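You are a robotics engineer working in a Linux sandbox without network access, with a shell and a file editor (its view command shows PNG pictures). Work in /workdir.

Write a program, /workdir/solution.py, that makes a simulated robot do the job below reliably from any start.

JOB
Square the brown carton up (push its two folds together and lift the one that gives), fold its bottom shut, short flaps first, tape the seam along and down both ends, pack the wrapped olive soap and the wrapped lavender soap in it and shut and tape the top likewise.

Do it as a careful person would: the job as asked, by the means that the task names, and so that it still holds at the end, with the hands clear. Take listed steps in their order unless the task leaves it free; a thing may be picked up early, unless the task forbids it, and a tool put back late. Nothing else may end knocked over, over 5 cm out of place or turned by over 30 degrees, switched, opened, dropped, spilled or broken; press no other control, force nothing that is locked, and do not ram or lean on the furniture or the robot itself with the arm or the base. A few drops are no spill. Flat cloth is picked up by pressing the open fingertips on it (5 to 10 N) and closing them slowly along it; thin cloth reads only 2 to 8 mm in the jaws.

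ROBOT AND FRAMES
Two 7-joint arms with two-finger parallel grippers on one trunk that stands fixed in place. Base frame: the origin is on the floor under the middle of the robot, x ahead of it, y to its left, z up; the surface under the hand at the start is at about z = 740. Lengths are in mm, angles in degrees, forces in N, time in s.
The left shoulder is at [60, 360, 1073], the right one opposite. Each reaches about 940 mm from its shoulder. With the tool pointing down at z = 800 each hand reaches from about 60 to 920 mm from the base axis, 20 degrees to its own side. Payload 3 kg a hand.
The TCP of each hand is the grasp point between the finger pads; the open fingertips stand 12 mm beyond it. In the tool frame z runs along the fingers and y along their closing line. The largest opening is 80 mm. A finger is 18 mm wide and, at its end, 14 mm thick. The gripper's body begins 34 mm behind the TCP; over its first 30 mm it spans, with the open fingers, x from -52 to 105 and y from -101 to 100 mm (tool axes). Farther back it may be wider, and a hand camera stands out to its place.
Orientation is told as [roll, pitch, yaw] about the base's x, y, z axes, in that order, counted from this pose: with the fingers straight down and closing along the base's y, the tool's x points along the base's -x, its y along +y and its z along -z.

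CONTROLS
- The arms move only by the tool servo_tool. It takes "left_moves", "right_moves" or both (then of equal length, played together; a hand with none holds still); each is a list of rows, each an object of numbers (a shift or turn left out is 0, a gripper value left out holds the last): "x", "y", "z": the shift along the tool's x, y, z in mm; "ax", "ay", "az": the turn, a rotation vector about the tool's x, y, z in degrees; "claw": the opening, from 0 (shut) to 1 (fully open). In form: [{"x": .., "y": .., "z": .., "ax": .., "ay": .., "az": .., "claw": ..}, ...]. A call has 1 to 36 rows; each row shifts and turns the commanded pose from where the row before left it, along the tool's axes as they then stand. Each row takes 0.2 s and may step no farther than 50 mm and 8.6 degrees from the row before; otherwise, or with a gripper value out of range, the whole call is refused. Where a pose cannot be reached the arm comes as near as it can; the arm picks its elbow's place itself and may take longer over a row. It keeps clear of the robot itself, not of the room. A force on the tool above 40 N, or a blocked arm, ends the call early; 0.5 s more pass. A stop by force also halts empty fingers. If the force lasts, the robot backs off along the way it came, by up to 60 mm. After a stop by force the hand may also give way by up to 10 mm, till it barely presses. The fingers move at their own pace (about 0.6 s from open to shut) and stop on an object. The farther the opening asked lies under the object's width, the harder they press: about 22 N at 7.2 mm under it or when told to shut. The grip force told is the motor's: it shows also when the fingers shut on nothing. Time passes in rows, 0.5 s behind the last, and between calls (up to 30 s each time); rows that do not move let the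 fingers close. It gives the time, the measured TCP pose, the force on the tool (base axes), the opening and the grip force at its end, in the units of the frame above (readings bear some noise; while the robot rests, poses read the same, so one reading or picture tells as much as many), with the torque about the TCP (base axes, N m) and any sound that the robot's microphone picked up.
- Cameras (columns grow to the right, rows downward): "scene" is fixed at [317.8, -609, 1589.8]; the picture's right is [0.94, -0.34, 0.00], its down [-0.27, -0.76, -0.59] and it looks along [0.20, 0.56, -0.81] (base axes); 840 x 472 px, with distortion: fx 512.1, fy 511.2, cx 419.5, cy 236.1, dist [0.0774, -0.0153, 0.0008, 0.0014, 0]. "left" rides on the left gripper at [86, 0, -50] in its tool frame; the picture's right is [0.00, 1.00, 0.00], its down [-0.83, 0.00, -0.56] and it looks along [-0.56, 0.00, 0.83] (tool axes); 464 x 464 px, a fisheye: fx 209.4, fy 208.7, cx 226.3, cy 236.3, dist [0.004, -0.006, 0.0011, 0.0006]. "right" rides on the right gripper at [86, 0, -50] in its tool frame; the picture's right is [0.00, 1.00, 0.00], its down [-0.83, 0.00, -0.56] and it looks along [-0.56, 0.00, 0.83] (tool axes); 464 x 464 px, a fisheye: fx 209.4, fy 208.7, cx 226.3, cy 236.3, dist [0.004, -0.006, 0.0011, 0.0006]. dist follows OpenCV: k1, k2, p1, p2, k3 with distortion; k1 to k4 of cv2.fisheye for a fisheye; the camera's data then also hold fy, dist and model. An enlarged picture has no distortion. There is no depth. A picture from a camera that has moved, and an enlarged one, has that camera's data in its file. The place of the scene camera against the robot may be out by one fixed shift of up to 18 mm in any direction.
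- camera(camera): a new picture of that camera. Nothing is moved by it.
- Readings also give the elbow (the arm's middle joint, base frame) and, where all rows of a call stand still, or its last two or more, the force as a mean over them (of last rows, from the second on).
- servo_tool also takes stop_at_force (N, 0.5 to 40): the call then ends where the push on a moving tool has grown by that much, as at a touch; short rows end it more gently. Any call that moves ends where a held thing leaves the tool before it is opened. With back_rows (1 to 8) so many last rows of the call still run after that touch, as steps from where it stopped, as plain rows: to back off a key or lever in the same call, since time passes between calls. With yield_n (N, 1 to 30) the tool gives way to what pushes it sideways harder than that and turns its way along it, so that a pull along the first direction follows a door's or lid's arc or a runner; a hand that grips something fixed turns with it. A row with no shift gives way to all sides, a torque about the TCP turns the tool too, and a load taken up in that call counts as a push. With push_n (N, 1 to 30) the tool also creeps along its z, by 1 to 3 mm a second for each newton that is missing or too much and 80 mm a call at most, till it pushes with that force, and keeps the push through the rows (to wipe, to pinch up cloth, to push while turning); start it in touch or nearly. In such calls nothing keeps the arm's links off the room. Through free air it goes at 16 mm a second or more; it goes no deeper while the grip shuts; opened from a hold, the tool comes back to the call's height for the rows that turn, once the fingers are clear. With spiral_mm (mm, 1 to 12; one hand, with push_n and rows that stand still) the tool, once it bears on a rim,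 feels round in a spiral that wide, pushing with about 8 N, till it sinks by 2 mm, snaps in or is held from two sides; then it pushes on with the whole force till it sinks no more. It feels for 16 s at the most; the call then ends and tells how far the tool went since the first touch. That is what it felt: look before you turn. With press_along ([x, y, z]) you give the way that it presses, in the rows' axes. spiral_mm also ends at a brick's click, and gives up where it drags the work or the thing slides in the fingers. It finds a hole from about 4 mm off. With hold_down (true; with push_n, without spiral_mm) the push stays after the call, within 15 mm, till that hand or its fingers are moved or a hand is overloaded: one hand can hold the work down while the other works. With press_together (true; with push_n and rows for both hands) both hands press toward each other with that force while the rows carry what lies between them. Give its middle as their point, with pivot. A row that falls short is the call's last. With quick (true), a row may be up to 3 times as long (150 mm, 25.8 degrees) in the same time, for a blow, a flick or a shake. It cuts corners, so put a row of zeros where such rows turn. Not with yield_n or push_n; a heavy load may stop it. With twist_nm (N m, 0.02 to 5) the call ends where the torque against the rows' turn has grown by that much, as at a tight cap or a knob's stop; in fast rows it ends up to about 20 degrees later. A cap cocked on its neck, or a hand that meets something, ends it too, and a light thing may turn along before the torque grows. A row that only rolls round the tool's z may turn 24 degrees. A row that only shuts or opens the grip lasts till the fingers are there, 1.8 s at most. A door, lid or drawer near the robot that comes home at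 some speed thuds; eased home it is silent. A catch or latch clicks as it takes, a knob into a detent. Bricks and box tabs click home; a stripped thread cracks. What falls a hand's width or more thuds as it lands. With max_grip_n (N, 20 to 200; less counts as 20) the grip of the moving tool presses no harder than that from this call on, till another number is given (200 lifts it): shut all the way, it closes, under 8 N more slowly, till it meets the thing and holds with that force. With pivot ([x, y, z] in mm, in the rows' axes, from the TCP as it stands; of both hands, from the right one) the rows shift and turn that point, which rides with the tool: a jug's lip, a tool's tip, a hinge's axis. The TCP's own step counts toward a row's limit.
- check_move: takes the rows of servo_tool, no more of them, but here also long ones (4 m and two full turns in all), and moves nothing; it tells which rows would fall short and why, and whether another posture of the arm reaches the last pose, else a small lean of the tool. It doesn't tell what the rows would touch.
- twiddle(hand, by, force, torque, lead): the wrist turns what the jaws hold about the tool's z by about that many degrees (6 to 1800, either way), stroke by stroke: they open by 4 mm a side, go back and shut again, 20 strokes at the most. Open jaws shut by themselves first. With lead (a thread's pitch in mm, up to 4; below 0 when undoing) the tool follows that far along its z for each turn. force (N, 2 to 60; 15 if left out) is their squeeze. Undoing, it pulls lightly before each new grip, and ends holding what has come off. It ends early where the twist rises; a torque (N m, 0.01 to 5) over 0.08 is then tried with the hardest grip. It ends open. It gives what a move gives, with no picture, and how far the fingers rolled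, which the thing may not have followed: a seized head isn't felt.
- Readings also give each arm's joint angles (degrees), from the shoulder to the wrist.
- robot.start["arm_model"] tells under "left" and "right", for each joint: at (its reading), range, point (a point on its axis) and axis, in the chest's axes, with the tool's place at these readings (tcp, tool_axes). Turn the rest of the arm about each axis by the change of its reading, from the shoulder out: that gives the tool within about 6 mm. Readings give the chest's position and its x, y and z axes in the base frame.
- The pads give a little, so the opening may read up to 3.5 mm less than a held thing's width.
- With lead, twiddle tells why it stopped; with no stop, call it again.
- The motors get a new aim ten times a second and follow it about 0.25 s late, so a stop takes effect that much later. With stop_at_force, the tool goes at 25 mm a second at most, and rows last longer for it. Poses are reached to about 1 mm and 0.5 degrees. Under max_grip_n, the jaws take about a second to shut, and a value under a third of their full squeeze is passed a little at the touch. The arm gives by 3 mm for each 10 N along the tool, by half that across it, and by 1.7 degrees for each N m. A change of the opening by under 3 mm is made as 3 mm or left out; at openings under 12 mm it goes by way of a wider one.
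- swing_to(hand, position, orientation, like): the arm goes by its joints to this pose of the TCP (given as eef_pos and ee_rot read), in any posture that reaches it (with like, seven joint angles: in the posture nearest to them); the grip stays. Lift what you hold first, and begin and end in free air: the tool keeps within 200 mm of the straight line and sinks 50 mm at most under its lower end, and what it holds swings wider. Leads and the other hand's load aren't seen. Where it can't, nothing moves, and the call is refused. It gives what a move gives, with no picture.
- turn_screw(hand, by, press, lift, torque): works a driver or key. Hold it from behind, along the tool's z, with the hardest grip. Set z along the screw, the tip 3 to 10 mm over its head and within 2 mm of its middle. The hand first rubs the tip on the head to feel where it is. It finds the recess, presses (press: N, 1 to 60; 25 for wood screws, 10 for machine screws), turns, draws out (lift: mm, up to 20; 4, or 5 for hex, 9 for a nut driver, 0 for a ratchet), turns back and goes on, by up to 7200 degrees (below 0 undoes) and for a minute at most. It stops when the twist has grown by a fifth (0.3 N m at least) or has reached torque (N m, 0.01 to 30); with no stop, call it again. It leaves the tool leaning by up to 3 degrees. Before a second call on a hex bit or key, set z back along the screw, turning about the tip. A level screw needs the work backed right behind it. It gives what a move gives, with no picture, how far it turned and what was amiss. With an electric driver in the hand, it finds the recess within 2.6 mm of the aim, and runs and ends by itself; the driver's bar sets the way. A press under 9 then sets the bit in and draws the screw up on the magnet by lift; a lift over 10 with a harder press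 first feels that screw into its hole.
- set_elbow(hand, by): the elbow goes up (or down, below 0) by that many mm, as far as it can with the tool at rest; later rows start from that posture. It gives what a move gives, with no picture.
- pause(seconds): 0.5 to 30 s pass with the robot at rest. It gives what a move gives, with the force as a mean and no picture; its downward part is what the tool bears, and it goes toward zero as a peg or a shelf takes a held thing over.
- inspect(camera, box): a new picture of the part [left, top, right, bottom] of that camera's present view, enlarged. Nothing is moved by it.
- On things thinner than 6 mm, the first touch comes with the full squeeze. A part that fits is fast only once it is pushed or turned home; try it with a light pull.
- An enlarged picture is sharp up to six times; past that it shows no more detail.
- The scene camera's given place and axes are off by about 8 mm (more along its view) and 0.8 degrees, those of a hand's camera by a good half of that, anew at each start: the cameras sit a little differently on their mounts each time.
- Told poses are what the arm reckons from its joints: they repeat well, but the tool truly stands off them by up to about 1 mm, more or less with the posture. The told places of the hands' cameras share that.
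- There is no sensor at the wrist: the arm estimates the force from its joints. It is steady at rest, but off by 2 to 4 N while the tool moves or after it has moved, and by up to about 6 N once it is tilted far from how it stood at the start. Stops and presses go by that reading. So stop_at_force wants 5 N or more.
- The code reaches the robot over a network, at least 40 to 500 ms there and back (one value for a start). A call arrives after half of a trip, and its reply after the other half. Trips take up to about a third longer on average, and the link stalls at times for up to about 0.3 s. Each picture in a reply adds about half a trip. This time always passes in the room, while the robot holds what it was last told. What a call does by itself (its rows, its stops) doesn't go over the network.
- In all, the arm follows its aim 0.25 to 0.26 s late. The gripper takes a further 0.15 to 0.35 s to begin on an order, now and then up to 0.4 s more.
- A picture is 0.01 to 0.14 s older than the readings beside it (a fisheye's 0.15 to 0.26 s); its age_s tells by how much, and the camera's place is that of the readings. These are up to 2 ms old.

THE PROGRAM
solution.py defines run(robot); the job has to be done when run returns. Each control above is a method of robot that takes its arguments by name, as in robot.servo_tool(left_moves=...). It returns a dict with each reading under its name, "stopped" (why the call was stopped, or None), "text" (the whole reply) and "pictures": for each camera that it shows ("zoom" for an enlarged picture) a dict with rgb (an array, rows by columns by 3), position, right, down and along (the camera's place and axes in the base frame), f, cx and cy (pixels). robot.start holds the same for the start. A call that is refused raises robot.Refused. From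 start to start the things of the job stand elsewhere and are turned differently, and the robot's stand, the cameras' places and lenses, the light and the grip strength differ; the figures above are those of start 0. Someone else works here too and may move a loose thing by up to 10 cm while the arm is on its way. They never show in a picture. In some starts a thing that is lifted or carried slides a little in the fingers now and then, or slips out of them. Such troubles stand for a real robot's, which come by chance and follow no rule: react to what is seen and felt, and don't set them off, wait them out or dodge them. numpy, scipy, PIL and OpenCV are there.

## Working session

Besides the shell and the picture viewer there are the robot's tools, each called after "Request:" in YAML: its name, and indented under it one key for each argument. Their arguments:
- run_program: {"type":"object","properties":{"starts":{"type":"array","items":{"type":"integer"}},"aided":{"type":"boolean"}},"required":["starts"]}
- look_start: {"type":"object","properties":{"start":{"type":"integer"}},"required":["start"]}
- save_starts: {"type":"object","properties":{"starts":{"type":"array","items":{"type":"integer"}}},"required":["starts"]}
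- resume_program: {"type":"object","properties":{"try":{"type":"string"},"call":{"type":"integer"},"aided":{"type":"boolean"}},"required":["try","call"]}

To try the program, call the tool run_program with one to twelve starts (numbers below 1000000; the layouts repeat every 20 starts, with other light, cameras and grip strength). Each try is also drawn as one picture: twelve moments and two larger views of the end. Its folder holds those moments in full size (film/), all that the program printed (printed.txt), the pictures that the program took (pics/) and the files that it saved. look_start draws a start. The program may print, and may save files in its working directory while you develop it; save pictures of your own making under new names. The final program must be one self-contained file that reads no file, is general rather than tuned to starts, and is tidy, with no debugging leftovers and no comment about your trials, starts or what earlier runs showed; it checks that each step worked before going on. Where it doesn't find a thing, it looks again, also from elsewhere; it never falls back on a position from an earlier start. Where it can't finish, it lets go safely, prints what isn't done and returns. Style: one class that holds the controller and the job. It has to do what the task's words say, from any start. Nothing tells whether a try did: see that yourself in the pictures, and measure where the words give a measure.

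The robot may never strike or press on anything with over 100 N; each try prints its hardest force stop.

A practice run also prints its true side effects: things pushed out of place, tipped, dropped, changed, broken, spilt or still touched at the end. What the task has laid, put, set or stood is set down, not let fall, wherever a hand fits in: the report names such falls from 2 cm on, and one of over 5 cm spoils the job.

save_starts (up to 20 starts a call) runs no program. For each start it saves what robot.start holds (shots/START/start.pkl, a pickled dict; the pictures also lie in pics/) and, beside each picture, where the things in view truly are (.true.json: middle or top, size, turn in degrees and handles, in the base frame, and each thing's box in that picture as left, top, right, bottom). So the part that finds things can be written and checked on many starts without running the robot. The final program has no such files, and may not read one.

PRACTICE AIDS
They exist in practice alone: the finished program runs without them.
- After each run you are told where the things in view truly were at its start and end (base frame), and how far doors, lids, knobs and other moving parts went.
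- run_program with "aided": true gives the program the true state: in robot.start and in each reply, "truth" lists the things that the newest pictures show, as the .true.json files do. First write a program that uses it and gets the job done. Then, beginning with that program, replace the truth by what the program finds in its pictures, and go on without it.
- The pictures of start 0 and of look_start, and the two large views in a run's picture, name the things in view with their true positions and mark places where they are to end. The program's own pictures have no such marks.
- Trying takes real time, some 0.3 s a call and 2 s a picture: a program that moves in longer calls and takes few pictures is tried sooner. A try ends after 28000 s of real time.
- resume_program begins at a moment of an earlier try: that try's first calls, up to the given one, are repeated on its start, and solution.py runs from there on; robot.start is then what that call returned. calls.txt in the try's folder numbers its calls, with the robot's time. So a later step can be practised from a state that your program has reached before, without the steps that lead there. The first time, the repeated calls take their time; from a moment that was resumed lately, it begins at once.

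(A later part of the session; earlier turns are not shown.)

```bash
cd /workdir; cat src/e_shut.py src/f_tape.py
```

```text
    # ---- turning the carton ----

    def see_standing(self, long_angle, short_angle):
        """Find the standing carton anew; its upper flaps are thought to stand at these angles. Gives the views."""
        for _ in range(3):
            views = self.watch(self.carton, self.rim)
            found, grade = self.fit(views, ['card', 'roll'],
                                    lambda p: standing_shape(p, self.rim, min(p[3], 90), short_angle, p[4]),
                                    (*self.carton[:3], long_angle, 0), (12, 12, 5, -10, 6))
            dbg_standing(self, found, grade)  #D
            if grade > 0.7:
                self.carton, self.flap_angle, self.skew = found[:3], *found[3:]
                return views
            self.rise()
            for patch in self.patches(self.overview(2), ['card', 'roll'], self.rim, bridge=4)[:1]:
                x, y, yaw = long_axis(patch)[0]
                self.carton = vec(x, y, self.carton[2] + wrap(yaw - self.carton[2], 180))
        raise RuntimeError('the carton does not stand as it should')

    def pinch(self, middle, half, yaw, roll, tilt=0):
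        """The carton between the left fingertips, which are its pivot, and the open right ones, which roll it."""
        turn = rot(Z, yaw)
        return (tip(middle + turn @ Y * half, turn @ leaning('left', 55), (-9, 0, 12)),
                tip(middle - turn @ Y * half, turn @ rot(X, -tilt) @ level(roll), (9 * min(tilt, 1), 0, 12)))

    def take_carton(self, middle, half, yaw, roll, tilt=0):
        """Bring the hands down on both sides of the carton and press it between them."""
        self.go('right', (middle + (0, -160 - half, 210), level(-90 if roll > -120 else roll)), opening=80)
        self.jaws(0, 'left')
        self.both([self.pinch(middle + Z * 140, half + 85, yaw, roll), self.pinch(middle, half + 20, yaw, roll, tilt)])
        loose = self.squeeze()
        self.both([self.pinch(middle, half - 4.5, yaw, roll, tilt)], step=4, loaded=True)
        dbg(self, f'pinched {loose:.1f} {self.squeeze():.1f}')  #D
        self.need(self.squeeze() > loose + 3, 'the carton is not between the hands')

    def leave_carton(self, middle, half, yaw, roll, tilt=0):
        """Set the pressed carton down and take the hands away."""
        self.both([self.pinch(middle + Z * height, half - 4.5, yaw, roll, tilt) for height in (35, 0)], step=6, loaded=True)
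        dbg(self, 'down')  #D
        self.both([self.pinch(middle, half + 20, yaw, roll, tilt)], step=5, loaded=True)
        self.both([self.pinch(middle + Z * 75, half + 85, yaw, min(roll, 30)),
                   self.pinch(middle + Z * 230, half + 130, yaw, -90)])

    def stand_on_top(self):
        """A quarter turn that brings the bottom flaps up."""
        yaw = wrap(self.tube[2] + 90)
        middle = placed(self.tube, (END_WALL / 2 * cos(self.tube[3]), 0, 88))
        self.take_carton(middle, HALF_LENGTH, yaw, -25)
        self.both([self.pinch(middle + Z * 80, HALF_LENGTH - 4.5, yaw, roll) for roll in (-25, 20, 65)], step=10, loaded=True)
        self.leave_carton(vec(*middle[:2], TABLE + FLAP + HEIGHT / 2), HALF_LENGTH, yaw, 65)
        self.carton = vec(*placed((*middle[:2], yaw), (-10, 0, 0))[:2], yaw - 90)
        self.see_standing(0, 0)

    def off_spot(self):
        return np.linalg.norm(self.carton[:2] - self.spot[:2]) > 45 or abs(self.carton[2] - self.spot[2]) > 16

    def steer(self):
        """Take the carton by a long flap and slide it round till it stands on the work spot, its seam along x."""
        start = vec(*self.carton[:2], wrap(self.carton[2] + 45, 180) - 45)

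        def by_flap(place, height=0):
            return placed(place, (0, HALF_WIDTH - 2, FLAP - 15 + height), self.rim), down(place[2])

        self.go('right', self.shifted('right', 0, -150, 0))
        self.go('left', by_flap(start, 80), opening=45)
        self.go('left', by_flap(start), step=15)
        self.jaws(0, 'left')
        dbg(self, f"flap held {self.width('left')}")  #D
        self.need(self.width('left') > 1.5, 'the fingers miss the flap')
        self.go('left', *[by_flap(place) for place in np.linspace(start, self.spot, 16)[1:]], step=15, loaded=True)
        self.let_go('left', 40, 80)
        self.carton = self.spot.copy()
        self.see_standing(0, 0)
        self.need(not self.off_spot(), 'the carton is not on the work spot')

    def regain(self, long_angle, short_angle):
        """Find the standing carton, and put it back on the work spot if it has strayed."""
        self.see_standing(long_angle, short_angle)
        self.carton[2] = wrap(self.carton[2], 180)
        if self.off_spot():
            start, goal = (placed(place, (0, 0, 5 - HEIGHT / 2), self.rim) for place in (self.carton, self.spot))
            self.take_carton(start, HALF_WIDTH, self.carton[2], 0, 18)
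            self.both([self.pinch(start + Z * 35, HALF_WIDTH - 4.5, self.carton[2], 0, 18)], step=6, loaded=True)
            self.leave_carton(goal - Z, HALF_WIDTH, self.spot[2], 0, 18)
            self.carton = self.spot.copy()
            self.see_standing(long_angle, short_angle)

    # ---- folding the flaps ----

    def at(self, along, across, height):
        """A point over the standing carton: along its seam, to the left of it, above its rim."""
        return placed(self.carton, (along, across, height), self.rim)

    def mirrored(self, across, height, lean, along=0):
        return [tip(self.at(side * along, side * across, height), rot(Z, self.carton[2]) @ leaning(hand, lean))
                for hand, side in HANDS.items()]

    def spread_long_flaps(self):
        """Bend the long flaps outward, so that a hand fits between them, and draw the walls square by them."""
        shear = 75 * sin(self.skew)

        def pushing(angle, along):
            return self.mirrored(66 + 46 * sin(angle), 46 * cos(angle) + 4 * sin(angle), 20, along)

        square = -2 * np.sign(shear)
        self.both([self.mirrored(50, 120, 20, shear)], opening=0)
        self.both([self.mirrored(50, 46, 20, shear)], step=15)
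        self.both([pushing(angle, np.interp(angle, (15, 60), (shear, square))) for angle in np.linspace(0, 85, 15)],
                  step=8, loaded=True)
        dbg(self, 'spread')  #D
        self.both([pushing(angle, square) for angle in (70, 50, 25)] + [self.mirrored(90, 130, 20)], step=12, loaded=True)
        self.see_standing(-42, 0)
        self.need(self.flap_angle < -25, 'the long flaps do not stay open')

    def fold_short_flaps(self):
        """Stroke both short flaps in at once, so far past flat that they spring back to flat.

        Each hand works with its inner finger and holds against the other: the carton slides easily.
        """
        def fingers(out, height):
            return [tip(self.at(side * out, 0, height), rot(Z, self.carton[2]) @ rot(Y, side * 10) @ leaning(hand, 0),
                        (0, -54, 12)) for hand, side in HANDS.items()]

        def stroking(angle):
            radius = 62 - angle * 0.26
            return fingers(111.5 - radius * sin(angle) + 2 * cos(angle), radius * cos(angle) + 2 * sin(angle) - 4)

        self.both([fingers(135, 130), fingers(130, 60)], opening=80)
        dbg_q(self, 'q')  #D
        self.both([stroking(angle) for angle in range(0, 91, 10)] + [fingers(72, -36)], step=7, loaded=True)
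        dbg(self, 'stroked')  #D
        self.both([fingers(90, -36)], step=4, loaded=True)
        dbg(self, 'creased')  #D
        self.both([fingers(72, -36), fingers(72, 25), fingers(90, 130)], step=12, loaded=True)
        self.see_standing(-42, 90)

    def fold_long_flaps(self):
        """Push both long flaps up from outside and down flat; they go down only if the short ones lie flat."""
        def pushing(angle):
            radius = 48 - angle / 20
            return self.mirrored(76 - radius * sin(angle) + 8 * cos(angle), radius * cos(angle) + 6 * sin(angle), 25)

        self.both([self.mirrored(165, 130, 25), self.mirrored(160, 48, 25)], opening=0)
        self.both([pushing(angle) for angle in np.linspace(0, 90, 16)], step=7, loaded=True)
        dbg(self, 'long')  #D
        self.both([pushing(angle) for angle in (80, 65, 50, 30)] + [self.mirrored(100, 130, 25)], step=12, loaded=True)
        self.see_standing(48, 90)
        self.need(self.flap_angle > 30, 'the long flaps do not fold in')

    def fold_flaps(self):
        def fold():
            self.fold_short_flaps()
            self.fold_long_flaps()

        def open_again():
            self.regain(0, 90)
            if self.flap_angle > -25:
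                self.spread_long_flaps()

        self.persist(fold, open_again)


    # ---- handling the tape gun ----

    def gun_grip(self, place, height=0):
        return placed(place, GUN_GRIP) + Z * height, down(place[2]) @ rot(Y, -GUN_LEAN)

    def holds_gun(self):
        return self.grips('right') and 17 < self.width('right') < 28

    def see_gun(self):
        self.gun = self.search('right', self.find_gun, self.gun, ahead=70)
        print('gun', self.gun, dbg_true('red tape gun'))  #D

    def pick_gun(self):
        self.go('right', self.gun_grip(self.gun, 70), opening=56)
        self.need(not self.feel('right', self.gun_grip(self.gun), force=12, step=5), 'the gun is not where it was')
        self.jaws(0, 'right')
        print('grip', self.state['right_grip_force'])  #D
        self.need(self.holds_gun(), 'the fingers miss the gun')
        self.gun_slip = 0.0

    def roller(self, along, height, lean, across=0, tilt=0):
        """The gun's roller by the carton, its handle leaning toward the robot and tilted to the left."""
        offset = TOOL_DOWN @ (vec(*GUN_ROLLER) - GUN_GRIP + X * self.gun_slip)
        position, rotation = tip(self.at(along, across, height), rot(Z, self.carton[2]) @ rot(X, -tilt) @ level(-lean), offset)
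        return position, rotation @ rot(Y, -GUN_LEAN)

    def standing_up(self):
        """Poses that raise the gun's handle beside the carton; the roller stays just over the table."""
        return [self.roller(along + across * sin(self.carton[2]), TABLE + 46 - self.rim, 0, across, tilt)
                for along, across, tilt in ((0, -490, 90), (10, -400, 55), (40, -260, 30))]

    def lying_beside(self):
        """The gun's place before it is stood up."""
        yaw = self.carton[2] - 90
        return vec(*placed((*self.standing_up()[0][0][:2], yaw), -vec(*GUN_GRIP))[:2], yaw)

    def carry_gun(self, start, turn_at, goal):
        """Carry the gun level: just over the table where the way is free, else over everything."""
        way = np.vstack([np.linspace(a, b, 8) for a, b in itertools.pairwise(
            (start, vec(*turn_at[:2], start[2]), vec(*turn_at[:2], goal[2]), goal))])
        free = np.minimum(self.fixtures, depth(1 - footprint(standing_shape(self.carton, self.rim, 0, 0, 0))))
        height = 20 if min(room(free, place, (-153, 153), (-62, 62)) for place in way) > 0 else 290
        print('carry', start, goal, height)  #D
        self.go('right', *[self.gun_grip(place, height) for place in way[[0, 7, 11, 15, 23]]], self.gun_grip(goal, 20),
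                step=20)

    def lay_gun(self, start):
        self.carry_gun(start, self.gun_home, self.gun_home)
        self.feel('right', self.gun_grip(self.gun_home, -1), force=10, step=5)
        self.let_go('right', 56, 150)
        self.gun = self.gun_home

    def return_gun(self):
        """See that the gun lies where it was found, wherever it is now."""
        self.rise()
        self.swing('left', (vec(450, 380, 1100), TOOL_DOWN))
        for _ in range(4):
            if self.holds_gun():
                self.go('right', raised(self.standing_up()[-1], 290), *self.standing_up()[::-1], step=25)
                self.lay_gun(self.lying_beside())
            self.see_gun()
            if np.abs(self.gun - self.gun_home).max() < 12:
                return
            self.pick_gun()
            self.lay_gun(self.gun)
        raise RuntimeError('the tape gun does not get back to its place')

    # ---- taping ----

    def holding(self, along, across, height):
        """The left fingertips astride the seam, the wrist leaning out toward the nearer end."""
        return tip(self.at(along, across, height), rot(Z, self.carton[2]) @ rot(Y, 2.5 + along / 11) @ TOOL_DOWN)

    def hold_flaps(self, along, height):
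        self.go('left', self.holding(along, 0, height), opening=58)
        self.go('left', self.holding(along, 0, 2), step=8)
        self.go('left', *[self.aim['left']] * 6, loaded=True, push_n=18, hold_down=True)

    def roll(self, points, lean, step, paying_out=False):
        """Take the roller through these points by the seam; tape that is paid out must be heard to leave the roll."""
        self.heard.clear()
        self.go('right', *[self.roller(along, height, lean) for along, height in points], step=step, loaded=True)
        dbg_gun(self, f'rolled to {points[-1]}')  #D
        self.need('rip' in self.heard or not paying_out, 'the tape does not take hold')

    def roll_tape(self):
        """Roll tape up the far end, along the seam and down the near end; on top it stops short of the bottom's tape."""
        grip, tail = self.width('right'), -48 if self.rim < TABLE + HEIGHT + 10 else -68
        self.go('right', self.roller(145, tail, 0, -110, 25), self.roller(145, tail, 0), step=20)
        dbg_q(self, 'q'); dbg_gun(self, 'start')  #D
        self.roll(((130, tail), (112, tail), (105, -6), (113, 20), (104, 20)), 0, 3.5, paying_out=True)
        self.need(self.feel('right', self.roller(104, 0, 0), force=7, step=1.5, loaded=True),
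                  'the roller does not meet the carton')
        self.gun_slip += self.pose('right')[0][2] - self.roller(104, 13.5, 0)[0][2]
        dbg_gun(self, f'touch {self.gun_slip:.1f}')  #D
        self.roll(((104, 11), (20, 11)), 0, 8, paying_out=True)
        self.need(self.width('right') < grip + 2, 'the roller is caught')
        self.go('left', self.holding(-85, 0, 30), self.holding(-55, 140, 60), self.holding(80, 190, 70), step=20)
        self.roll(((-30, 11), (-100, 11)), 10, 10, paying_out=True)
        self.go('right', *[self.roller(-100, 11.5, lean) for lean in range(16, 77, 5)], step=20, loaded=True)
        self.hold_flaps(80, 30)
        dbg_q(self, 'q')  #D
        self.roll(((-116, 11.5), (-124, 9), (-129, 2), (-127, -4), (-119, -3), (-116, tail + 11)), 76, 4.5)
        self.cut_tape(tail + 19)

    def cut_tape(self, height):
        """Raise the handle, the roller bearing on the near end, till the blade meets the tape."""
        self.go('right', self.roller(-113, height - 5, 66), self.roller(-110, height - 1, 57), step=5, loaded=True)
        self.heard.clear()
        for lean in range(52, 35, -4):
            self.go('right', self.roller(-108, height, lean), step=4, loaded=True)
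            dbg_gun(self, f'blade {lean}')  #D
            if 'snap' in self.heard:
                break
        self.go('right', self.roller(-155, height, lean), step=8, loaded=True)

    def lay_tape(self):
        """Hold the long flaps down with the left hand and tape them with the right."""
        self.go('right', self.shifted('right', 0, -200, 0))
        self.swing('left', self.holding(-85, 0, 140), elbow_out=20)
        self.hold_flaps(-85, 70)
        dbg(self, 'held', 'right')  #D
        self.see_gun()
        self.pick_gun()
        self.carry_gun(self.gun, self.gun, self.lying_beside())
        self.go('right', *self.standing_up(), step=25)
        self.roll_tape()

    def withdraw_gun(self):
        self.go('right', self.roller(-165, -35, 20), self.roller(-140, -45, 10, -130, 15), *self.standing_up()[::-1], step=25)
        self.go('left', self.shifted('left', 0, 0, 120), step=25)
        self.lay_gun(self.lying_beside())

    def check_tape(self):
        """See from both ends that tape lies along the seam and down each end: it stands out from the card beside it."""
        self.see_standing(90, 90)
        self.need(self.flap_angle > 62, 'the tape does not hold the flaps')
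        turn = rot(Z, self.carton[2] - 35)
        self.both([[(self.at(side * 190, side * 110, 190), turn @ leaning(hand, 18)) for hand, side in HANDS.items()]])
        views = self.look(*HANDS)

        def contrast(view, line):
            points = placed(self.carton, [[(x, y, z) for x, z in line] for y in (-42, -10, 10, 42)], self.rim)
            layers = sample(view, points, 'chroma')[0][..., 1], np.log(sample(view, points, 'grey')[0] + 2.0)
            return np.abs([layer[[1, 2]].mean(0) - layer[[0, 3]].mean(0) for layer in layers]).max(0)

        seam = np.maximum(*(contrast(view, [(x, 2) for x in range(-100, 101, 10)]) for view in views))
        ends = [contrast(view, [(side * HALF_LENGTH, z) for z in range(-12, -37, -6)]) for view, side in zip(views, (1, -1))]
        print('tape', (np.percentile(seam, (0, 50)) * 100).round(), (vec(*ends) * 100).round().tolist())  #D
        self.need(np.mean(seam > 0.15) > 0.9 and np.all(np.mean(vec(*ends) > 0.06, axis=1) > 0.7), 'the tape has gaps')

    def tape(self):
        def attempt():
            self.lay_tape()
            with contextlib.suppress(RuntimeError):
                self.withdraw_gun()
            self.persist(self.return_gun)
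            self.check_tape()

        def start_again():
            self.persist(self.return_gun)
            self.regain(60, 90)

        self.persist(attempt, start_again, tries=7)
```

```bash
cd /workdir; cat src/g_pack.py src/z_tail.py; cat dev/s.sh dev/p.sh dev/dbg.py dev/b.py
```

```text
    # ---- packing ----

    def turn_over(self):
        """A half turn that stands the carton on its taped bottom."""
        self.persist(lambda: self.take_carton(self.at(0, 0, -HEIGHT / 2 - 4), HALF_WIDTH, self.carton[2], -180),
                     lambda: self.regain(90, 90))
        yaw, middle = self.carton[2], self.at(0, 0, 0)
        self.both([self.pinch(vec(*middle[:2], TABLE + 190), HALF_WIDTH - 4.5, yaw, roll) for roll in (-180, -120, -60, 0)],
                  step=10, loaded=True)
        self.leave_carton(vec(*middle[:2], TABLE + HEIGHT / 2 + 6), HALF_WIDTH, yaw, 0, 18)
        self.rim = TABLE + HEIGHT + 2
        self.see_standing(0, 0)

    def packed(self, name, floor):
        """Whether this soap is seen in the carton."""
        self.hover('left', self.carton - (0, 0, 90))
        views = self.look('left')
        for foot in (floor, TABLE + 3):
            found = self.find_soap(views, name, foot=foot)
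            print('inside', found, dbg_true(f'wrapped {name} soap'))  #D
            if found is not None and np.linalg.norm(found[:2] - self.carton[:2]) < 90:
                self.soaps[name] = found
                return True
        return False

    def pack_soap(self, name, floor):
        """Lay a soap across the middle of the carton, clear of the short flaps' swing."""
        def over(foot):
            return self.soap_grip(name, self.carton - (0, 0, 90), 30, foot)

        self.go('right', self.shifted('right', 0, -200, 0))
        self.park_soap(name, packing=True)
        self.need(self.pick_soap(name, 30), 'the fingers lose the soap')
        self.go('left', self.shifted('left', 0, 15, self.rim + 60 - TABLE))
        self.need(self.swing('left', over(self.rim + 110), elbow_out=35), 'the soap does not get to the carton')
        self.go('left', over(self.rim), step=20)
        self.feel('left', over(TABLE), force=8, step=4)
        dbg(self, f'set {self.pose("left")[0][2] - over(0)[0][2]:.1f} {self.width("left")}'); dbg_q(self, 'q')  #D
        self.need(self.pose('left')[0][2] < over(floor + 18)[0][2], 'the soap does not go into the carton')
        self.jaws(64, 'left')
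        self.go('left', over(self.rim + 110), step=15)
        self.need(self.packed(name, floor), 'the soap is not seen in the carton')

    def pack(self):
        def pack_next():
            if not (strayed and self.packed(name, floor)):
                self.pack_soap(name, floor)

        def put_back():
            strayed.append(name)
            if self.grips('left'):
                self.swing('left', raised(self.soap_grip(name, self.soaps[name], 30), 220), elbow_out=20)
                self.set_soap(name, self.soaps[name], 30)
                self.rise()
            self.jaws(70, 'left')
            self.regain(-42, 0)

        self.persist(self.spread_long_flaps, lambda: self.regain(-20, 0))
        floor = TABLE + 3
        for name in sorted(self.soaps, key=lambda name: (self.soaps[name][3], self.soaps[name][0])):
            strayed = []
            self.persist(pack_next, put_back, tries=6)
            self.see_standing(-42, 0)
            floor += self.soaps[name][3]

    # ---- the job ----

    def persist(self, step, recover=None, tries=4):
        """Do a step; where it fails, take the hands up, take stock with recover and try again."""
        for left in reversed(range(tries)):
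            try:
                return step()
            except RuntimeError as trouble:
                if not left:
                    raise
                print(f'Trying again, as {trouble}.')
                self.rise()
                if recover:
                    recover()

    def shut_bottom(self):
        self.persist(self.stand_on_top, self.see_tube)
        self.persist(self.steer, lambda: self.see_standing(0, 0))
        self.persist(self.spread_long_flaps, lambda: self.regain(-20, 0))
        self.fold_flaps()

    def clear_hands(self):
        """Set down whatever the hands still hold, and take them up."""
        with contextlib.suppress(RuntimeError, self.robot.Refused):
            if self.holds_gun():
                self.return_gun()
        for hand in HANDS:
            with contextlib.suppress(RuntimeError, self.robot.Refused):
                if self.grips(hand):
                    self.feel(hand, self.shifted(hand, 0, 0, TABLE - self.pose(hand)[0][2]), force=8, step=5)
                    self.jaws(self.width(hand) + 14, hand)
        with contextlib.suppress(self.robot.Refused):
            self.rise()

    def work(self):
        steps = [('finding the things', self.survey),
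                 ('setting the soaps aside', lambda: self.persist(self.park_soaps)),
                 ('squaring the carton up', lambda: self.persist(self.square_up, self.see_lying)),
                 ('folding the bottom shut', self.shut_bottom),
                 ('taping the bottom', self.tape),
                 ('turning the carton over', self.turn_over),
                 ('packing the soaps', self.pack),
                 ('folding the top shut', self.fold_flaps),
                 ('taping the top', self.tape)]
        steps = dbg_steps(self, steps)  #D
        try:
            while steps:
                steps[0][1]()
                dbg_save(self, steps[0][0])  #D
                steps.pop(0)
            print('The carton is packed and taped shut.')
        except (RuntimeError, self.robot.Refused) as trouble:
            dbg_fail(self, trouble)  #D
            print(f'Stopping, as {trouble}. Not done: ' + ', '.join(name for name, _ in steps) + '.')
        self.clear_hands()


def run(robot):
    Packer(robot).work()
#!/bin/sh
# troubles of a batch: s.sh RUN
for d in /workdir/runs/$1*; do echo "#### ${d##*/} $(grep -m1 '^grip' $d/log.txt)"; grep -E 'Trying|FAILED|limit at|left the tool|>>|REFUSED|^tape|grade|packed and' $d/log.txt | grep -v 'heard: snap' | sed -E 's/ +/ /g; s/\.0//g; s/\(the readings.*//; s/; the commanded.*//; s/stopped in //; s/approached as far as the arm can: //' | cut -c1-${2:-130}; done
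#!/bin/sh
# compact view of a run's log: p.sh RUNPREFIX_startN [tail-n]
d=$(ls -d /workdir/runs/${1:-*} | tail -1)
f=$d/log.txt; [ -f $f ] || f=$d/printed.txt
grep -v '^\.\.\.\.' $f | tail -${2:-300} | sed -E 's/\.0([],])/\1/g; s/ +/ /g; s/\. / /g; s/\.\]/]/g; s/the force on the tool changed.*/touch/' | cut -c1-200


import json as _json
np.set_printoptions(precision=1, suppress=True, linewidth=200)
TRUTH = {}
import builtins as _b
def print(*a, **k):
    if 'Fake' in globals(): return _b.print(*a, **k)
    with open('log.txt', 'a') as f: _b.print(*a, file=f)
CALLS = [0]


def dbg_reply(c, control, reply):
    CALLS[0] += 1
    if control in ('servo_tool', 'swing_to'):
        with open('q.txt', 'a') as f: _b.print(CALLS[0], control[:5], round(c.state['clock'], 1), *[f"{h[0]} {c.pose(h)[0].round().astype(int).tolist()} {np.round(c.state[h + '_joint angles']).astype(int).tolist()} {round(c.width(h))}" for h in HANDS], file=f)
    for ln in reply.get('text', '').split('\n'):
        if ln and not ln.startswith(('clock', 'left_', 'right_', 'chest', 'left joints', 'right joints', 'stopped', 'taken', 'stops so far')) and 'times; it has' not in ln and 'hardest press' not in ln and not ln.startswith('heard: rip'):
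            print('   >>', CALLS[0], ln[:160])
    if reply.get('stopped'): print('   STOP', CALLS[0], reply['stopped'][:300 if 'limit' in reply['stopped'] else 75], 'FL', c.force('left').round(), 'FR', c.force('right').round())
    t = reply.get('truth')
    if t and control == 'camera':
        for x in (t['things'] if isinstance(t, dict) else t): TRUTH[x['name']] = x


def dbg_true(name):
    x = TRUTH.get(name)
    return None if x is None else vec(*x['centre'][:2], x['yaw'])


def dbg(c, tag, cam=None):
    s = f"[{CALLS[0]}|{c.state['clock']:.0f}s] {tag}"
    if cam and 'truth' in c.robot.start:
        TRUTH.clear(); c.call('camera', camera=cam); T = TRUTH
        g = lambda n: T.get('brown carton ' + n, {}).get('now', float('nan'))
        k = T.get('brown carton', {})
        s += f" C {k.get('centre')} y{k.get('yaw')} t{k.get('tilt')} W{g('right wall'):.0f}"
        for e in ('bottom', 'top'):
            s += f" {e[0]}:" + ','.join(f"{g(w + ' ' + e + ' flap'):.0f}" for w in ('left', 'right', 'front', 'back'))
    print(s, 'FL', c.force('left').round(), 'FR', c.force('right').round())


def dbg_q(c, tag):
    print(tag, *[f"{h[0]} {c.pose(h)[0].round()} q{np.round(c.state[h + '_joint angles']).astype(int)}" for h in HANDS])


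def dbg_save(c, stage):
    d = {}
    for k, v in c.__dict__.items():
        if k in ('robot', 'state', 'heard'): continue
        d[k] = v
    import pickle
    STEP[0] += 1
    pickle.dump(d, open(f'state_{STEP[0]}_{CALLS[0]}.pkl', 'wb'))
    print(f'== {STEP[0]} {stage} call {CALLS[0]}')


def dbg_flat(c):
    t = dbg_true('brown carton')
    if t is not None:
        t[:2] = placed(t, (75, 0, 0))[:2]; print('flat', c.carton, 'err', wrap(c.carton - t))
    else: print('flat', c.carton)


def dbg_survey(c):
    dbg_flat(c)
    for n, p in list(c.soaps.items()) + [('gun', c.gun)]:
        t = dbg_true('red tape gun' if n == 'gun' else f'wrapped {n} soap')
        print(n, p, 'err', None if t is None else wrap(p[:3] - t, 180))
    print('spot', c.spot, 'leaflet', dbg_true('leaflet'))
    im = np.dstack([(c.ground > 0) * 160, (c.ground > 0) * 160, (c.obstacles < 0) * 255]).astype(np.uint8)
    for part in flat_shape(c.carton) + [np.vstack(soap_shape(s)) for s in c.soaps.values()] + [placed(c.spot, block((-113, 113), (-78, 78), [0]))]:
        cv2.polylines(im, [cv2.convexHull(cells(part))], True, (255, 255, 255))
    cv2.imwrite('map.png', im[::-1, ::-1])


STEP = [0]


def dbg_steps(c, steps):
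    a = 0
    if RESUME:
        import pickle, base64, zlib
        a, CALLS[0], blob = RESUME
        c.__dict__.update(pickle.loads(zlib.decompress(base64.b64decode(blob))))
    STEP[0] = a
    return steps[a:int(UNTIL) if UNTIL else None]


def dbg_box():
    """true (x, y, yaw) of the standing carton's middle"""
    T = TRUTH; k = T.get('brown carton')
    if not k: return None
    P = [T['brown carton ' + w + ' wall']['centre'] for w in ('left', 'right') if 'brown carton ' + w + ' wall' in T]
    if len(P) < 2:
        if 'brown carton back wall' not in T: return None
        P = [k['centre'], T['brown carton back wall']['centre']]
    return vec(*np.mean(P, 0)[:2], k['yaw'])


def dbg_standing(c, found, grade):
    t = dbg_box(); g = lambda n: TRUTH.get('brown carton ' + n, {}).get('now', float('nan'))
    s = '' if t is None else f"err {wrap(found[:3] - t, 180)} W{g('right wall'):.0f}" + ''.join(f" {e[0]}:" + ','.join(f"{g(w + ' ' + e + ' flap'):.0f}" for w in ('left', 'right', 'front', 'back')) for e in ('bottom', 'top'))
    print(f'[{CALLS[0]}] standing', found, round(grade, 2), s)


def dbg_gun(c, tag):
    s = ''
    if 'truth' in c.robot.start:
        TRUTH.pop('red tape gun', None); c.call('camera', camera='right'); g = TRUTH.get('red tape gun'); p, R = c.pose('right'); R = R @ rot(Y, GUN_LEAN)
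        if g:
            a, b = vec(*g['centre']), vec(*g['handles'][0]); d = R.T @ (a - b); turn = math.degrees(math.atan2(d[1], -d[0])) - 10.1
            roll = a + R @ rot(Z, -turn) @ rot(Y, math.degrees(math.atan2(d[2], -d[0]))) @ vec(-141.3, -50.3, 3); K = rot(Z, c.carton[2]); O = c.at(0, 0, 0)
            s = f"true {K.T @ (roll - O)} in-hand {R.T @ (roll - p) - TOOL_DOWN @ (vec(*GUN_ROLLER) - GUN_GRIP)} turn {turn:.1f} pitch {math.degrees(math.atan2(d[2], -d[0])):.1f}"
    print(f'[{CALLS[0]}] {tag}', s, 'FR', c.force('right').round(), 'FL', c.force('left').round(), 'w', c.width('right'), ''.join(s[0] for s in c.heard))


def dbg_fail(c, e):
    import traceback
    _b.print('FAILED', e); print('FAILED', e, [f.name for f in traceback.extract_tb(e.__traceback__)][1:]); dbg_q(c, 'q')
"""build: b.py [final] [until=STEP] [from=RUNPREFIX:STEP]"""
import sys, glob, re, base64, zlib
o = dict(a.split('=') if '=' in a else (a, 1) for a in sys.argv[1:])
src = ''.join(open(f).read() for f in sorted(glob.glob('/workdir/src/*.py')))
if 'final' in o:
    src = ''.join(l for l in src.splitlines(True) if not l.rstrip().endswith('#D'))
else:
    res = None
    if 'from' in o:
        r, st = o['from'].split(':'); f = glob.glob(f'/workdir/runs/{r}*/state_{st}_*.pkl')[0]
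        n = int(re.search(r'_(\d+)\.pkl', f).group(1)); res = (int(st), n, base64.b64encode(zlib.compress(open(f, 'rb').read())).decode())
        print('resume', f.split('/')[-2], 'call', n)
    src += open('/workdir/dev/dbg.py').read() + f"\nRESUME = {res!r}\nUNTIL = {o.get('until')!r}\n"
    if 'extra' in o: src += open(o['extra']).read()
open('/workdir/solution.py', 'w').write(src); compile(src, 'solution.py', 'exec')
```

```bash
cd /workdir; sh dev/p.sh 056_start35 100000 | grep -v 'gun grade' | awk '/== 4/{f=1} f' | head -70; sed -n '/^16[5-9] /p;/^17[0-9] /p' runs/056_start35/q.txt; ls runs/056_start35 runs/056_start35/film; ls runs/056_start35/pics | head -80 | tr '\n' ' '
```

```text
== 4 folding the bottom shut call 144
[149|324s] held FL [-3 1 16] FR [-2 -0 0]
gun [ 588.8 -585.8 9.8] None
grip 31.7
carry [ 588.8 -585.8 9.8] [ 524.8 -224.8 -76.2] 20
q l [426 108 931] q[ 29 -5 6 150 -6 32 55] r [ 681 168 1031] q[ 45 51 -26 68 98 79 67]
[158] start FR [-3 -0 -4] FL [ 1 1 17] w 21.8 
[160] rolled to (104, 20) FR [-2 -0 -5] FL [-2 2 17] w 21.8 rr
 STOP 161 stopped in row 7 (right hand): touch
[161] touch 1.9 FR [-2 -0 -1] FL [-2 2 17] w 21.8 rrr
[162] rolled to (20, 11) FR [-1 0 3] FL [-2 2 17] w 21.8 rr
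[164] rolled to (-100, 11) FR [-0 -1 5] FL [-0 0 -0] w 21.8 rrr
q l [586 148 932] q[ 26 17 -6 116 8 54 29] r [ 246 62 1005] q[ 64 -13 -9 163 144 61 -62]
[169] rolled to (-116, -57) FR [-10 -3 -3] FL [-2 2 18] w 22.1 r
[171] blade 52 FR [-8 -3 -4] FL [-3 1 17] w 22.9 
[172] blade 48 FR [-8 -2 -3] FL [-3 0 18] w 22.9 
 >> 173 heard: snap
[173] blade 44 FR [-8 -2 -4] FL [-1 2 20] w 22.9 s
 STOP 175 stopped in row 12 (right hand): the force on the tool passed its limit at 40 N (the readings are from after the stop); the commanded pose is now the measured one FL [-2 2 3] FR [-6 -3 3]
 STOP 176 stopped in row 5 (right hand): the held thing left the tool; the commanded FL [-2 2 2] FR [-2 0 2]
Trying again, as a thing cannot be found any more.
Trying again, as a thing cannot be found any more.
Trying again, as a thing cannot be found any more.
Trying again, as a thing cannot be found any more.
Trying again, as a thing cannot be found any more.
Trying again, as a thing cannot be found any more.
Trying again, as a thing cannot be found any more.
FAILED a thing cannot be found any more ['tape', 'persist', 'start_again', 'persist', 'return_gun', 'see_gun', 'search']
q l [ 480 190 1090] q[ 12 -11 12 126 -3 76 -21] r [ 480 -270 1090] q[ 10 -15 4 130 -5 75 -29]
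Stopping, as a thing cannot be found any more Not done: taping the bottom, turning the carton over, packing the soaps, folding the top shut, taping the top.
165 servo 379.7 l [539, 335, 992] [18, -1, -15, 130, 3, 60, 14] 58 r [247, 62, 1005] [64, -13, -9, 163, 144, 61, -62] 22
166 servo 381.8 l [587, 149, 958] [26, 15, -6, 114, 8, 59, 30] 58 r [247, 63, 1005] [64, -13, -9, 163, 144, 61, -62] 22
167 servo 383.4 l [586, 149, 932] [26, 17, -6, 116, 8, 55, 28] 58 r [247, 63, 1005] [64, -13, -9, 163, 144, 61, -62] 22
168 servo 385.6 l [586, 148, 932] [26, 17, -6, 116, 8, 54, 29] 58 r [246, 62, 1005] [64, -13, -9, 163, 144, 61, -62] 22
169 servo 391.5 l [587, 149, 932] [26, 17, -6, 116, 8, 54, 28] 58 r [229, 59, 934] [64, 1, -8, 164, 146, 73, -68] 22
170 servo 395.4 l [587, 148, 932] [26, 17, -6, 116, 8, 54, 28] 58 r [269, 69, 993] [62, -9, -9, 158, 135, 56, -37] 23
171 servo 397.3 l [587, 148, 932] [26, 17, -6, 116, 8, 54, 29] 58 r [282, 72, 1005] [62, -10, -9, 156, 132, 54, -28] 23
172 servo 399.0 l [587, 148, 932] [26, 17, -6, 116, 8, 54, 29] 58 r [292, 75, 1013] [61, -10, -10, 154, 128, 52, -22] 23
173 servo 400.7 l [587, 148, 932] [26, 17, -6, 116, 8, 54, 29] 58 r [302, 77, 1021] [61, -10, -10, 153, 125, 51, -15] 23
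174 servo 402.8 l [587, 148, 932] [26, 17, -6, 116, 8, 54, 29] 58 r [259, 66, 1022] [66, -16, -10, 158, 131, 48, -20] 22
175 servo 405.9 l [588, 149, 932] [26, 17, -6, 116, 8, 54, 29] 58 r [402, 9, 1055] [55, -11, -20, 143, 75, 50, 50] 23
176 servo 407.6 l [588, 148, 932] [26, 17, -6, 116, 8, 54, 29] 58 r [420, 6, 1037] [55, -8, -20, 141, 75, 50, 50] 0
177 servo 409.7 l [588, 149, 1060] [26, 8, -6, 108, 6, 71, 31] 58 r [420, 6, 1060] [54, -10, -20, 140, 72, 50, 54] 0
178 swing 412.0 l [450, 380, 1100] [-3, -29, 0, 143, 0, 66, -3] 58 r [419, 6, 1060] [54, -10, -20, 140, 72, 50, 54] 0
179 swing 415.8 l [450, 380, 1100] [-3, -29, 0, 143, 0, 66, -3] 58 r [658, -573, 960] [-10, 29, -9, 92, -3, 72, -27] 0
runs/056_start35:
calls.txt
film
film.png
log.txt
map.png
pics
printed.txt
q.txt
solution.py
state_1_13.pkl
state_2_55.pkl
state_3_93.pkl
state_4_144.pkl

runs/056_start35/film:
00_0s.png
01_33s.png
02_67s.png
03_126s.png
04_178s.png
05_251s.png
06_360s.png
07_497s.png
08_646s.png
09_798s.png
10_936s.png
11_1055s.png
000_left.json 000_left.png 000_right.json 000_right.png 000_scene.json 000_scene.png 004_left.json 004_left.png 006_right.json 006_right.png 009_left.json 009_left.png 010_right.json 010_right.png 014_left.json 014_left.png 015_right.json 015_right.png 020_left.json 020_left.png 038_left.json 038_left.png 042_left.json 042_left.png 055_left.json 055_left.png 072_left.json 072_left.png 076_left.json 076_left.png 077_right.json 077_right.png 090_left.json 090_left.png 091_right.json 091_right.png 118_left.json 118_left.png 119_right.json 119_right.png 135_left.json 135_left.png 136_right.json 136_right.png 148_left.json 148_left.png 149_right.json 149_right.png 159_left.json 159_left.png 160_right.json 160_right.png 169_left.json 169_left.png 170_right.json 170_right.png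 178_left.json 178_left.png 179_right.json 179_right.png 188_right.json 188_right.png 221_right.json 221_right.png 226_left.json 226_left.png 227_right.json 227_right.png 230_left.json 230_left.png 231_right.json 231_right.png 235_left.json 235_left.png 236_right.json 236_right.png 239_left.json 239_left.png 240_right.json 240_right.png 
```

```bash
cd /workdir; sed -n '170,180p' runs/056_start35/calls.txt | cut -c1-400; grep -n 'standing\|spot' runs/056_start35/log.txt | head -12; cat dev/off.py | head -60
```

```text
170 395.4 s servo_tool
171 397.3 s servo_tool
172 399.0 s servo_tool
173 400.7 s servo_tool
174 402.8 s servo_tool
175 405.9 s servo_tool
176 407.6 s servo_tool
177 409.7 s servo_tool
178 412.0 s swing_to
179 415.8 s swing_to
180 417.2 s pause
8:spot [520.  130.    9.5] leaflet None
37:[106] standing [514.1 108.4 -90.1   0.2   1.5] 0.94 
39:[118] standing [505.8 131.7   9.9   5.4  14.3] 0.96 
41:[127] standing [505.3 133.2  12.5 -43.9   0.6] 0.9 
45:[136] standing [505.9 133.6  13.7 -44.    1.1] 0.91 
47:[144] standing [506.3 129.7  13.8  43.5   2.4] 0.88 
import sys, pickle, json, time, glob
exec(''.join(open(f).read() for f in sorted(glob.glob('/workdir/src/*.py'))) + open('/workdir/dev/dbg.py').read())
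class Fake: pass
def pic(f):
    p = json.load(open(f[:-4] + '.json')); p['rgb'] = cv2.imread(f)[:, :, ::-1].copy(); return p
def load_run(prefix, stage=None):
    d = sorted(glob.glob(f'/workdir/runs/{prefix}*'))[0]
    r = Fake(); r.start = pickle.load(open('/workdir/shots/0/start.pkl', 'rb')); c = Packer(r)
    if stage: c.__dict__.update(pickle.load(open(glob.glob(f'{d}/state_{stage}_*.pkl')[0], 'rb')))
    fs = [f for f in sorted(glob.glob(d + '/pics/*.png')) if ('left' in f or 'right' in f) and not f.split('/')[-1].startswith('000')]
    return c, {f.split('/')[-1][:-4]: f for f in fs}
def V(c, f): return c.view('left' if 'left' in f.split('/')[-1] else 'right', pic(f))
def overlay(c, f, parts, size=460, col=(255, 255, 0)):
    v = V(c, f); P = np.vstack(parts); m = (P.min(0) + P.max(0)) / 2; r = np.linalg.norm(P - m, axis=1).max() * 1.15
    R = axes(m - v['position'], v['axes'][:, 0]); fo = size / 2 * np.linalg.norm(m - v['position']) / r
    g = (np.arange(size) - size / 2) / fo; rays = np.stack(np.broadcast_arrays(g[None, :], g[:, None], 1.0), -1) @ R.T
    v['bgr'] = cv2.imread(f); im, shown = sample(v, v['position'] + rays, 'bgr'); im = im.copy(); im[~shown] //= 2
    for p in parts:
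        l = (p - v['position']) @ R; uv = l[:, :2] / l[:, 2:] * fo + size / 2
        cv2.polylines(im, [cv2.convexHull(np.rint(uv * 16).astype(np.int32))], True, col, 1, cv2.LINE_AA, 4)
    return im
```

View /workdir/runs/056_start35/film/06_360s.png

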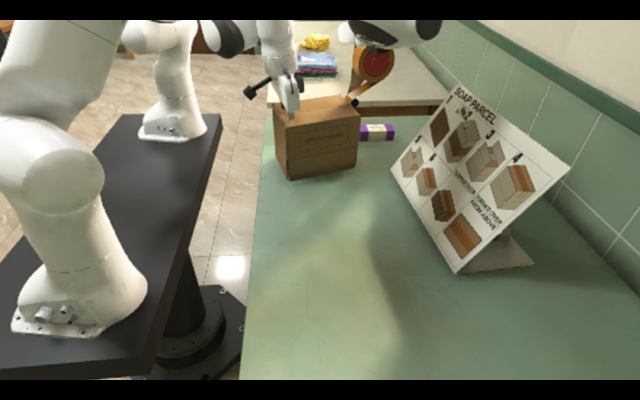

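View /workdir/runs/056_start35/film/07_497s.png

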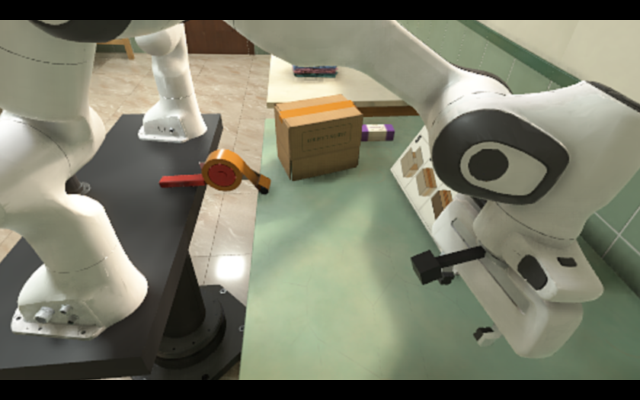

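```bash
cd /workdir; for d in runs/04[6-9]* runs/05*; do f=$d/log.txt; [ -f $f ] || continue; echo "## ${d##*/} $(grep -m1 '^grip' $f) last=$(grep '^==' $f | tail -1 | cut -c1-40) :: $(grep -E 'limit at|left the tool|thud' $f | sed -E 's/ +STOP ([0-9]+) stopped in row ([0-9]+) \((.).*passed its limit.*/J\3\1.\2/; s/ +STOP ([0-9]+) stopped in row ([0-9]+) \((.).*left the tool.*/L\3\1.\2/; s/ +>> ([0-9]+).*thud.*/T\1/' | tr '\n' ' ' | cut -c1-150)"; done
```

```text
## 046_start1 grip 41.7 last=== 9 fold_long_flaps call 153 :: 
## 046_start10 grip 41.2 last=== 9 fold_long_flaps call 135 :: T174 [175] end true [-102.3   -0.2    5.6] in-hand [-5.7  1.   0.2] turn 0.3 pitch 1.4 FR [ 2.  4. -5.] FL [-1.  2.  2.] w 22.0 thud rip snap [179] le
## 046_start12 grip 27.9 last=== 9 fold_long_flaps call 149 :: Ll38.20 
## 046_start19 grip 37.7 last=== 9 fold_long_flaps call 134 :: 
## 046_start3 grip 28.1 last=== 9 fold_long_flaps call 134 :: 
## 046_start8 grip 30.8 last=== 9 fold_long_flaps call 135 :: 
## 047_start0 grip 22.1 last=== 11 turn_over call 215 :: Lr147.7 
## 047_start10 grip 41.0 last=== 14 fold_long_flaps call 289 :: 
## 047_start13 grip 21.9 last=== 11 turn_over call 218 :: Jl62.4 Lr147.6 
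## 047_start2 grip 38.8 last=== 11 turn_over call 205 :: 
## 047_start4  last=== 2 park_soaps call 45 :: 
## 047_start5 grip 27.7 last=== 11 turn_over call 225 :: 
## 048_start0 grip 22.1 last=== 9 fold_long_flaps call 142 :: 
## 048_start13 grip 22.1 last=== 9 fold_long_flaps call 142 :: T156 Lr156.22 
## 048_start19 grip 38.4 last=== 9 fold_long_flaps call 164 :: Jr74.2 
## 048_start4 grip 29.4 last=== 9 fold_long_flaps call 157 :: Ll38.12 
## 048_start6 grip 19.6 last=== 9 fold_long_flaps call 143 :: Ll22.10 T171 Lr171.6 
## 048_start7 grip 29.9 last=== 9 fold_long_flaps call 153 :: Ll21.4 
## 049_start10  last= :: 
## 049_start12  last= :: T7 Lr7.11 
## 049_start13  last= :: 
## 049_start6  last= :: T7 Lr7.13 T18 Lr18.11 Lr45.30 
## 049_start7  last= :: Lr21.5 Lr32.8 
## 050_start13 grip 22.0 last=== 9 fold_long_flaps call 142 :: Jl183.12 Jl438.12 Lr441.15 
## 050_start14 grip 43.2 last=== 9 fold_long_flaps call 143 :: Jr185.12 Jr187.3 Jr189.22 Jr190.6 T192 Lr192.21 
## 050_start17 grip 36.0 last=== 10 tape call 392 :: Jr183.14 Jr350.27 Jr351.6 
## 050_start6 grip 19.8 last=== 9 fold_long_flaps call 142 :: Jl254.15 
## 050_start9 grip 42.6 last=== 9 fold_long_flaps call 142 :: Jl184.12 Jr187.24 Jr189.22 Jr190.5 Jr192.22 Jr193.6 Jr195.22 Jr196.5 
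## 051_start14 grip 43.1 last=== 9 fold_long_flaps call 144 :: Jl92.15 
## 051_start6 grip 19.5 last=== 9 fold_long_flaps call 142 :: 
## 051_start9 grip 42.0 last=== 9 fold_long_flaps call 152 :: Ll21.4 
## 052_start6  last= :: 
## 053_start6  last= :: 
## 054_start6  last= :: 
## 055_start11 grip 36.7 last=== 15 tape call 506 :: 
## 055_start14 grip 42.7 last=== 15 tape call 511 :: Jl296.27 
## 055_start6 grip 20.3 last=== 9 fold_long_flaps call 142 :: 
## 055_start9 grip 42.1 last=== 15 tape call 517 :: Ll21.4 Jl305.27 
## 056_start21 grip 19.9 last=== 9 taping the top call 623 :: 
## 056_start23 grip 28.3 last=== 9 taping the top call 318 :: 
## 056_start32 grip 33.9 last=== 9 taping the top call 362 :: 
## 056_start35 grip 31.7 last=== 4 folding the bottom shut call 144 :: Ll37.4 Jr175.12 Lr176.5 
## 056_start36 grip 30.9 last=== 9 taping the top call 386 :: T160 
## 056_start38 grip 32.7 last=== 9 taping the top call 429 :: Jr111.6 Lr149.5 Lr346.6 
```

```bash
cd /workdir; cat runs/056_start35/printed.txt | tail -20 | cut -c1-400; cat tmp/x_near.py | head -40; sh dev/p.sh 056_start36 100000 | grep -v 'gun grade' | awk '/== 4/{f=1} f' | head -24;  sh dev/p.sh 056_start38 100000 | grep -v 'gun grade' | grep -B3 -A6 -E 'left the tool|limit at' | cut -c1-150
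```

```text
FAILED a thing cannot be found any more


def _zoom(c):
    c.withdraw_gun()
    c.both([[(c.at(side * 190, side * 130, 110), rot(Z, -25) @ leaning(hand, 10)) for hand, side in HANDS.items()]], opening=80)
    dbg_q(c, 'tapelook'); vs = c.look(*HANDS)
    for v, e in zip(vs, (1, -1)):
        u, w = pixels(v, c.at(e * 105, 0, -20)).round().astype(int).tolist()
        c.call('inspect', camera=v['hand'], box=[max(u - 80, 0), max(w - 80, 0), u + 80, w + 80])
def _w(c):
    dbg_steps(c, []); c.gun_slip = -0.4; c.aim['right'] = c.roller(-100, 11.5, 60)
    c.go('left', c.shifted('left', 0, 0, 25)); c.hold_flaps(80, 30)
    c.go('right', *[c.roller(-100, 11.5, lean) for lean in range(60, 77, 4)], step=20, loaded=True)
    c.roll(((-116, 11.5), (-124, 9), (-129, 2), (-127, -4)), 76, 4)
    c.roll(((-119, -3), (-116, -58)), 76, 5)
    c.heard.clear()
    for a, h, l in ((-113, -54, 66), (-110, -50, 57), (-108, -49, 54), (-108, -49, 51), (-108, -49, 48), (-108, -49, 45), (-108, -49, 42)):
        c.go('right', c.roller(a, h, l), step=4, loaded=True)
        dbg_gun(c, f'lean {l}')
        if 'snap' in c.heard: break
    c.go('right', c.roller(-150, -49, l), step=8, loaded=True)
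    dbg_gun(c, 'cut')
Packer.work = _w
== 4 folding the bottom shut call 145
[150|290s] held FL [-4 0 17] FR [-1 -2 2]
gun [ 640.1 -535.1 9.1] None
grip 30.9
carry [ 640.1 -535.1 9.1] [ 573.3 -236.2 -80.1] 20
q l [463 98 932] q[ 32 0 1 143 -6 33 48] r [ 723 139 1029] q[ 36 53 -17 63 93 75 70]
[159] start FR [-2 -0 -1] FL [-2 -0 17] w 21.8 
 >> 160 heard: thud
[161] rolled to (104, 20) FR [ 4 -1 -2] FL [-3 -0 18] w 22.6 
Trying again, as the tape does not take hold.
carry [ 573.3 -236.2 -80.1] [ 641.4 -536.8 8.7] 20
 REFUSED right [ 816 -511.7 960 ] it found no way there; nothing moved
q l [ 450 380 1100] q[ -3 -29 0 143 0 66 -3] r [ 711 -526 960] q[ -7 37 -8 80 -1 77 -22]
 >> 173 right hand out of reach, approached as far as the arm can: row 6 (row 6: the arm is stretched; short by 14.0 mm and 4.0 degrees)
gun [ 741 -522 8.4] None
grip 30.9
carry [ 741 -522 8.4] [ 641.4 -536.8 8.7] 20
gun [ 642.9 -536.4 8.6] None
[190] standing [501.8 107.6 5.8 54.5 2.9] 0.95 
[194|400s] pinched 0.5 12.2 FL [-2 12 0] FR [ -3 -12 3]
[196|406s] down FL [ 0 11 4] FR [ -1 -12 7]
[203] standing [559 110.6 6.6 53.8 3.3] 0.92 
[208|430s] held FL [-6 0 19] FR [-1 -1 2]
gun [ 642.7 -536.5 8.7] None
[96] standing [545.7 81.4 -90.4 0.1 -0.5] 0.94 
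[100|177s] flap held 3.1 FL [-1 0 -1] FR [-1 -0 1]
[108] standing [542.7 110.3 6.9 2.3 15.9] 0.95 
 STOP 111 stopped in row 6 (right hand): the force on the tool passed its limit at 40 N (the readings are from after the stop); the commanded pose is 
[112|199s] spread FL [ 0 -1 7] FR [-4 2 6]
[118] standing [544.1 111.6 10.2 -41.5 1.4] 0.91 
q l [726 145 980] q[ 13 38 5 75 2 76 -63] r [362 78 979] q[ 34 2 22 133 -13 39 -33]
[120|214s] stroked FL [-2 -1 4] FR [ 2 -1 6]
[121|216s] creased FL [-4 0 -1] FR [ 5 -2 -2]
[127] standing [544.3 112.7 11.2 -41.3 1.3] 0.92 
--
gun [ 640 -634.8 10.6] None
grip 32.7
carry [ 640 -634.8 10.6] [ 565.8 -236 -78.7] 20
 STOP 149 stopped in row 5 (right hand): the held thing left the tool; the commanded FL [-2 0 18] FR [-1 -2 -0]
Trying again, as the right hand does not get through.
gun [ 571.3 -248.1 -79.1] None
grip 32.8
carry [ 571.3 -248.1 -79.1] [ 640.3 -633.9 9 ] 20
gun [ 639.4 -632.4 9.6] None
[183] standing [543.8 108.4 12.4 54.3 3.4] 0.86 
--
gun [ 638.9 -632.5 9.1] None
grip 32.8
carry [ 638.9 -632.5 9.1] [ 566.6 -258.5 -72.4] 20
 STOP 346 stopped in row 6 (right hand): the held thing left the tool; the commanded FL [-4 1 18] FR [-1 0 -0]
Trying again, as the right hand does not get through.
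gun [ 557 -210.1 -74.5] None
grip 32.8
carry [ 557 -210.1 -74.5] [ 640.3 -633.9 9 ] 20
gun [ 638.5 -633.1 9.1] None
[380] standing [550.5 109.8 14.2 53.8 -1.1] 0.95 
```

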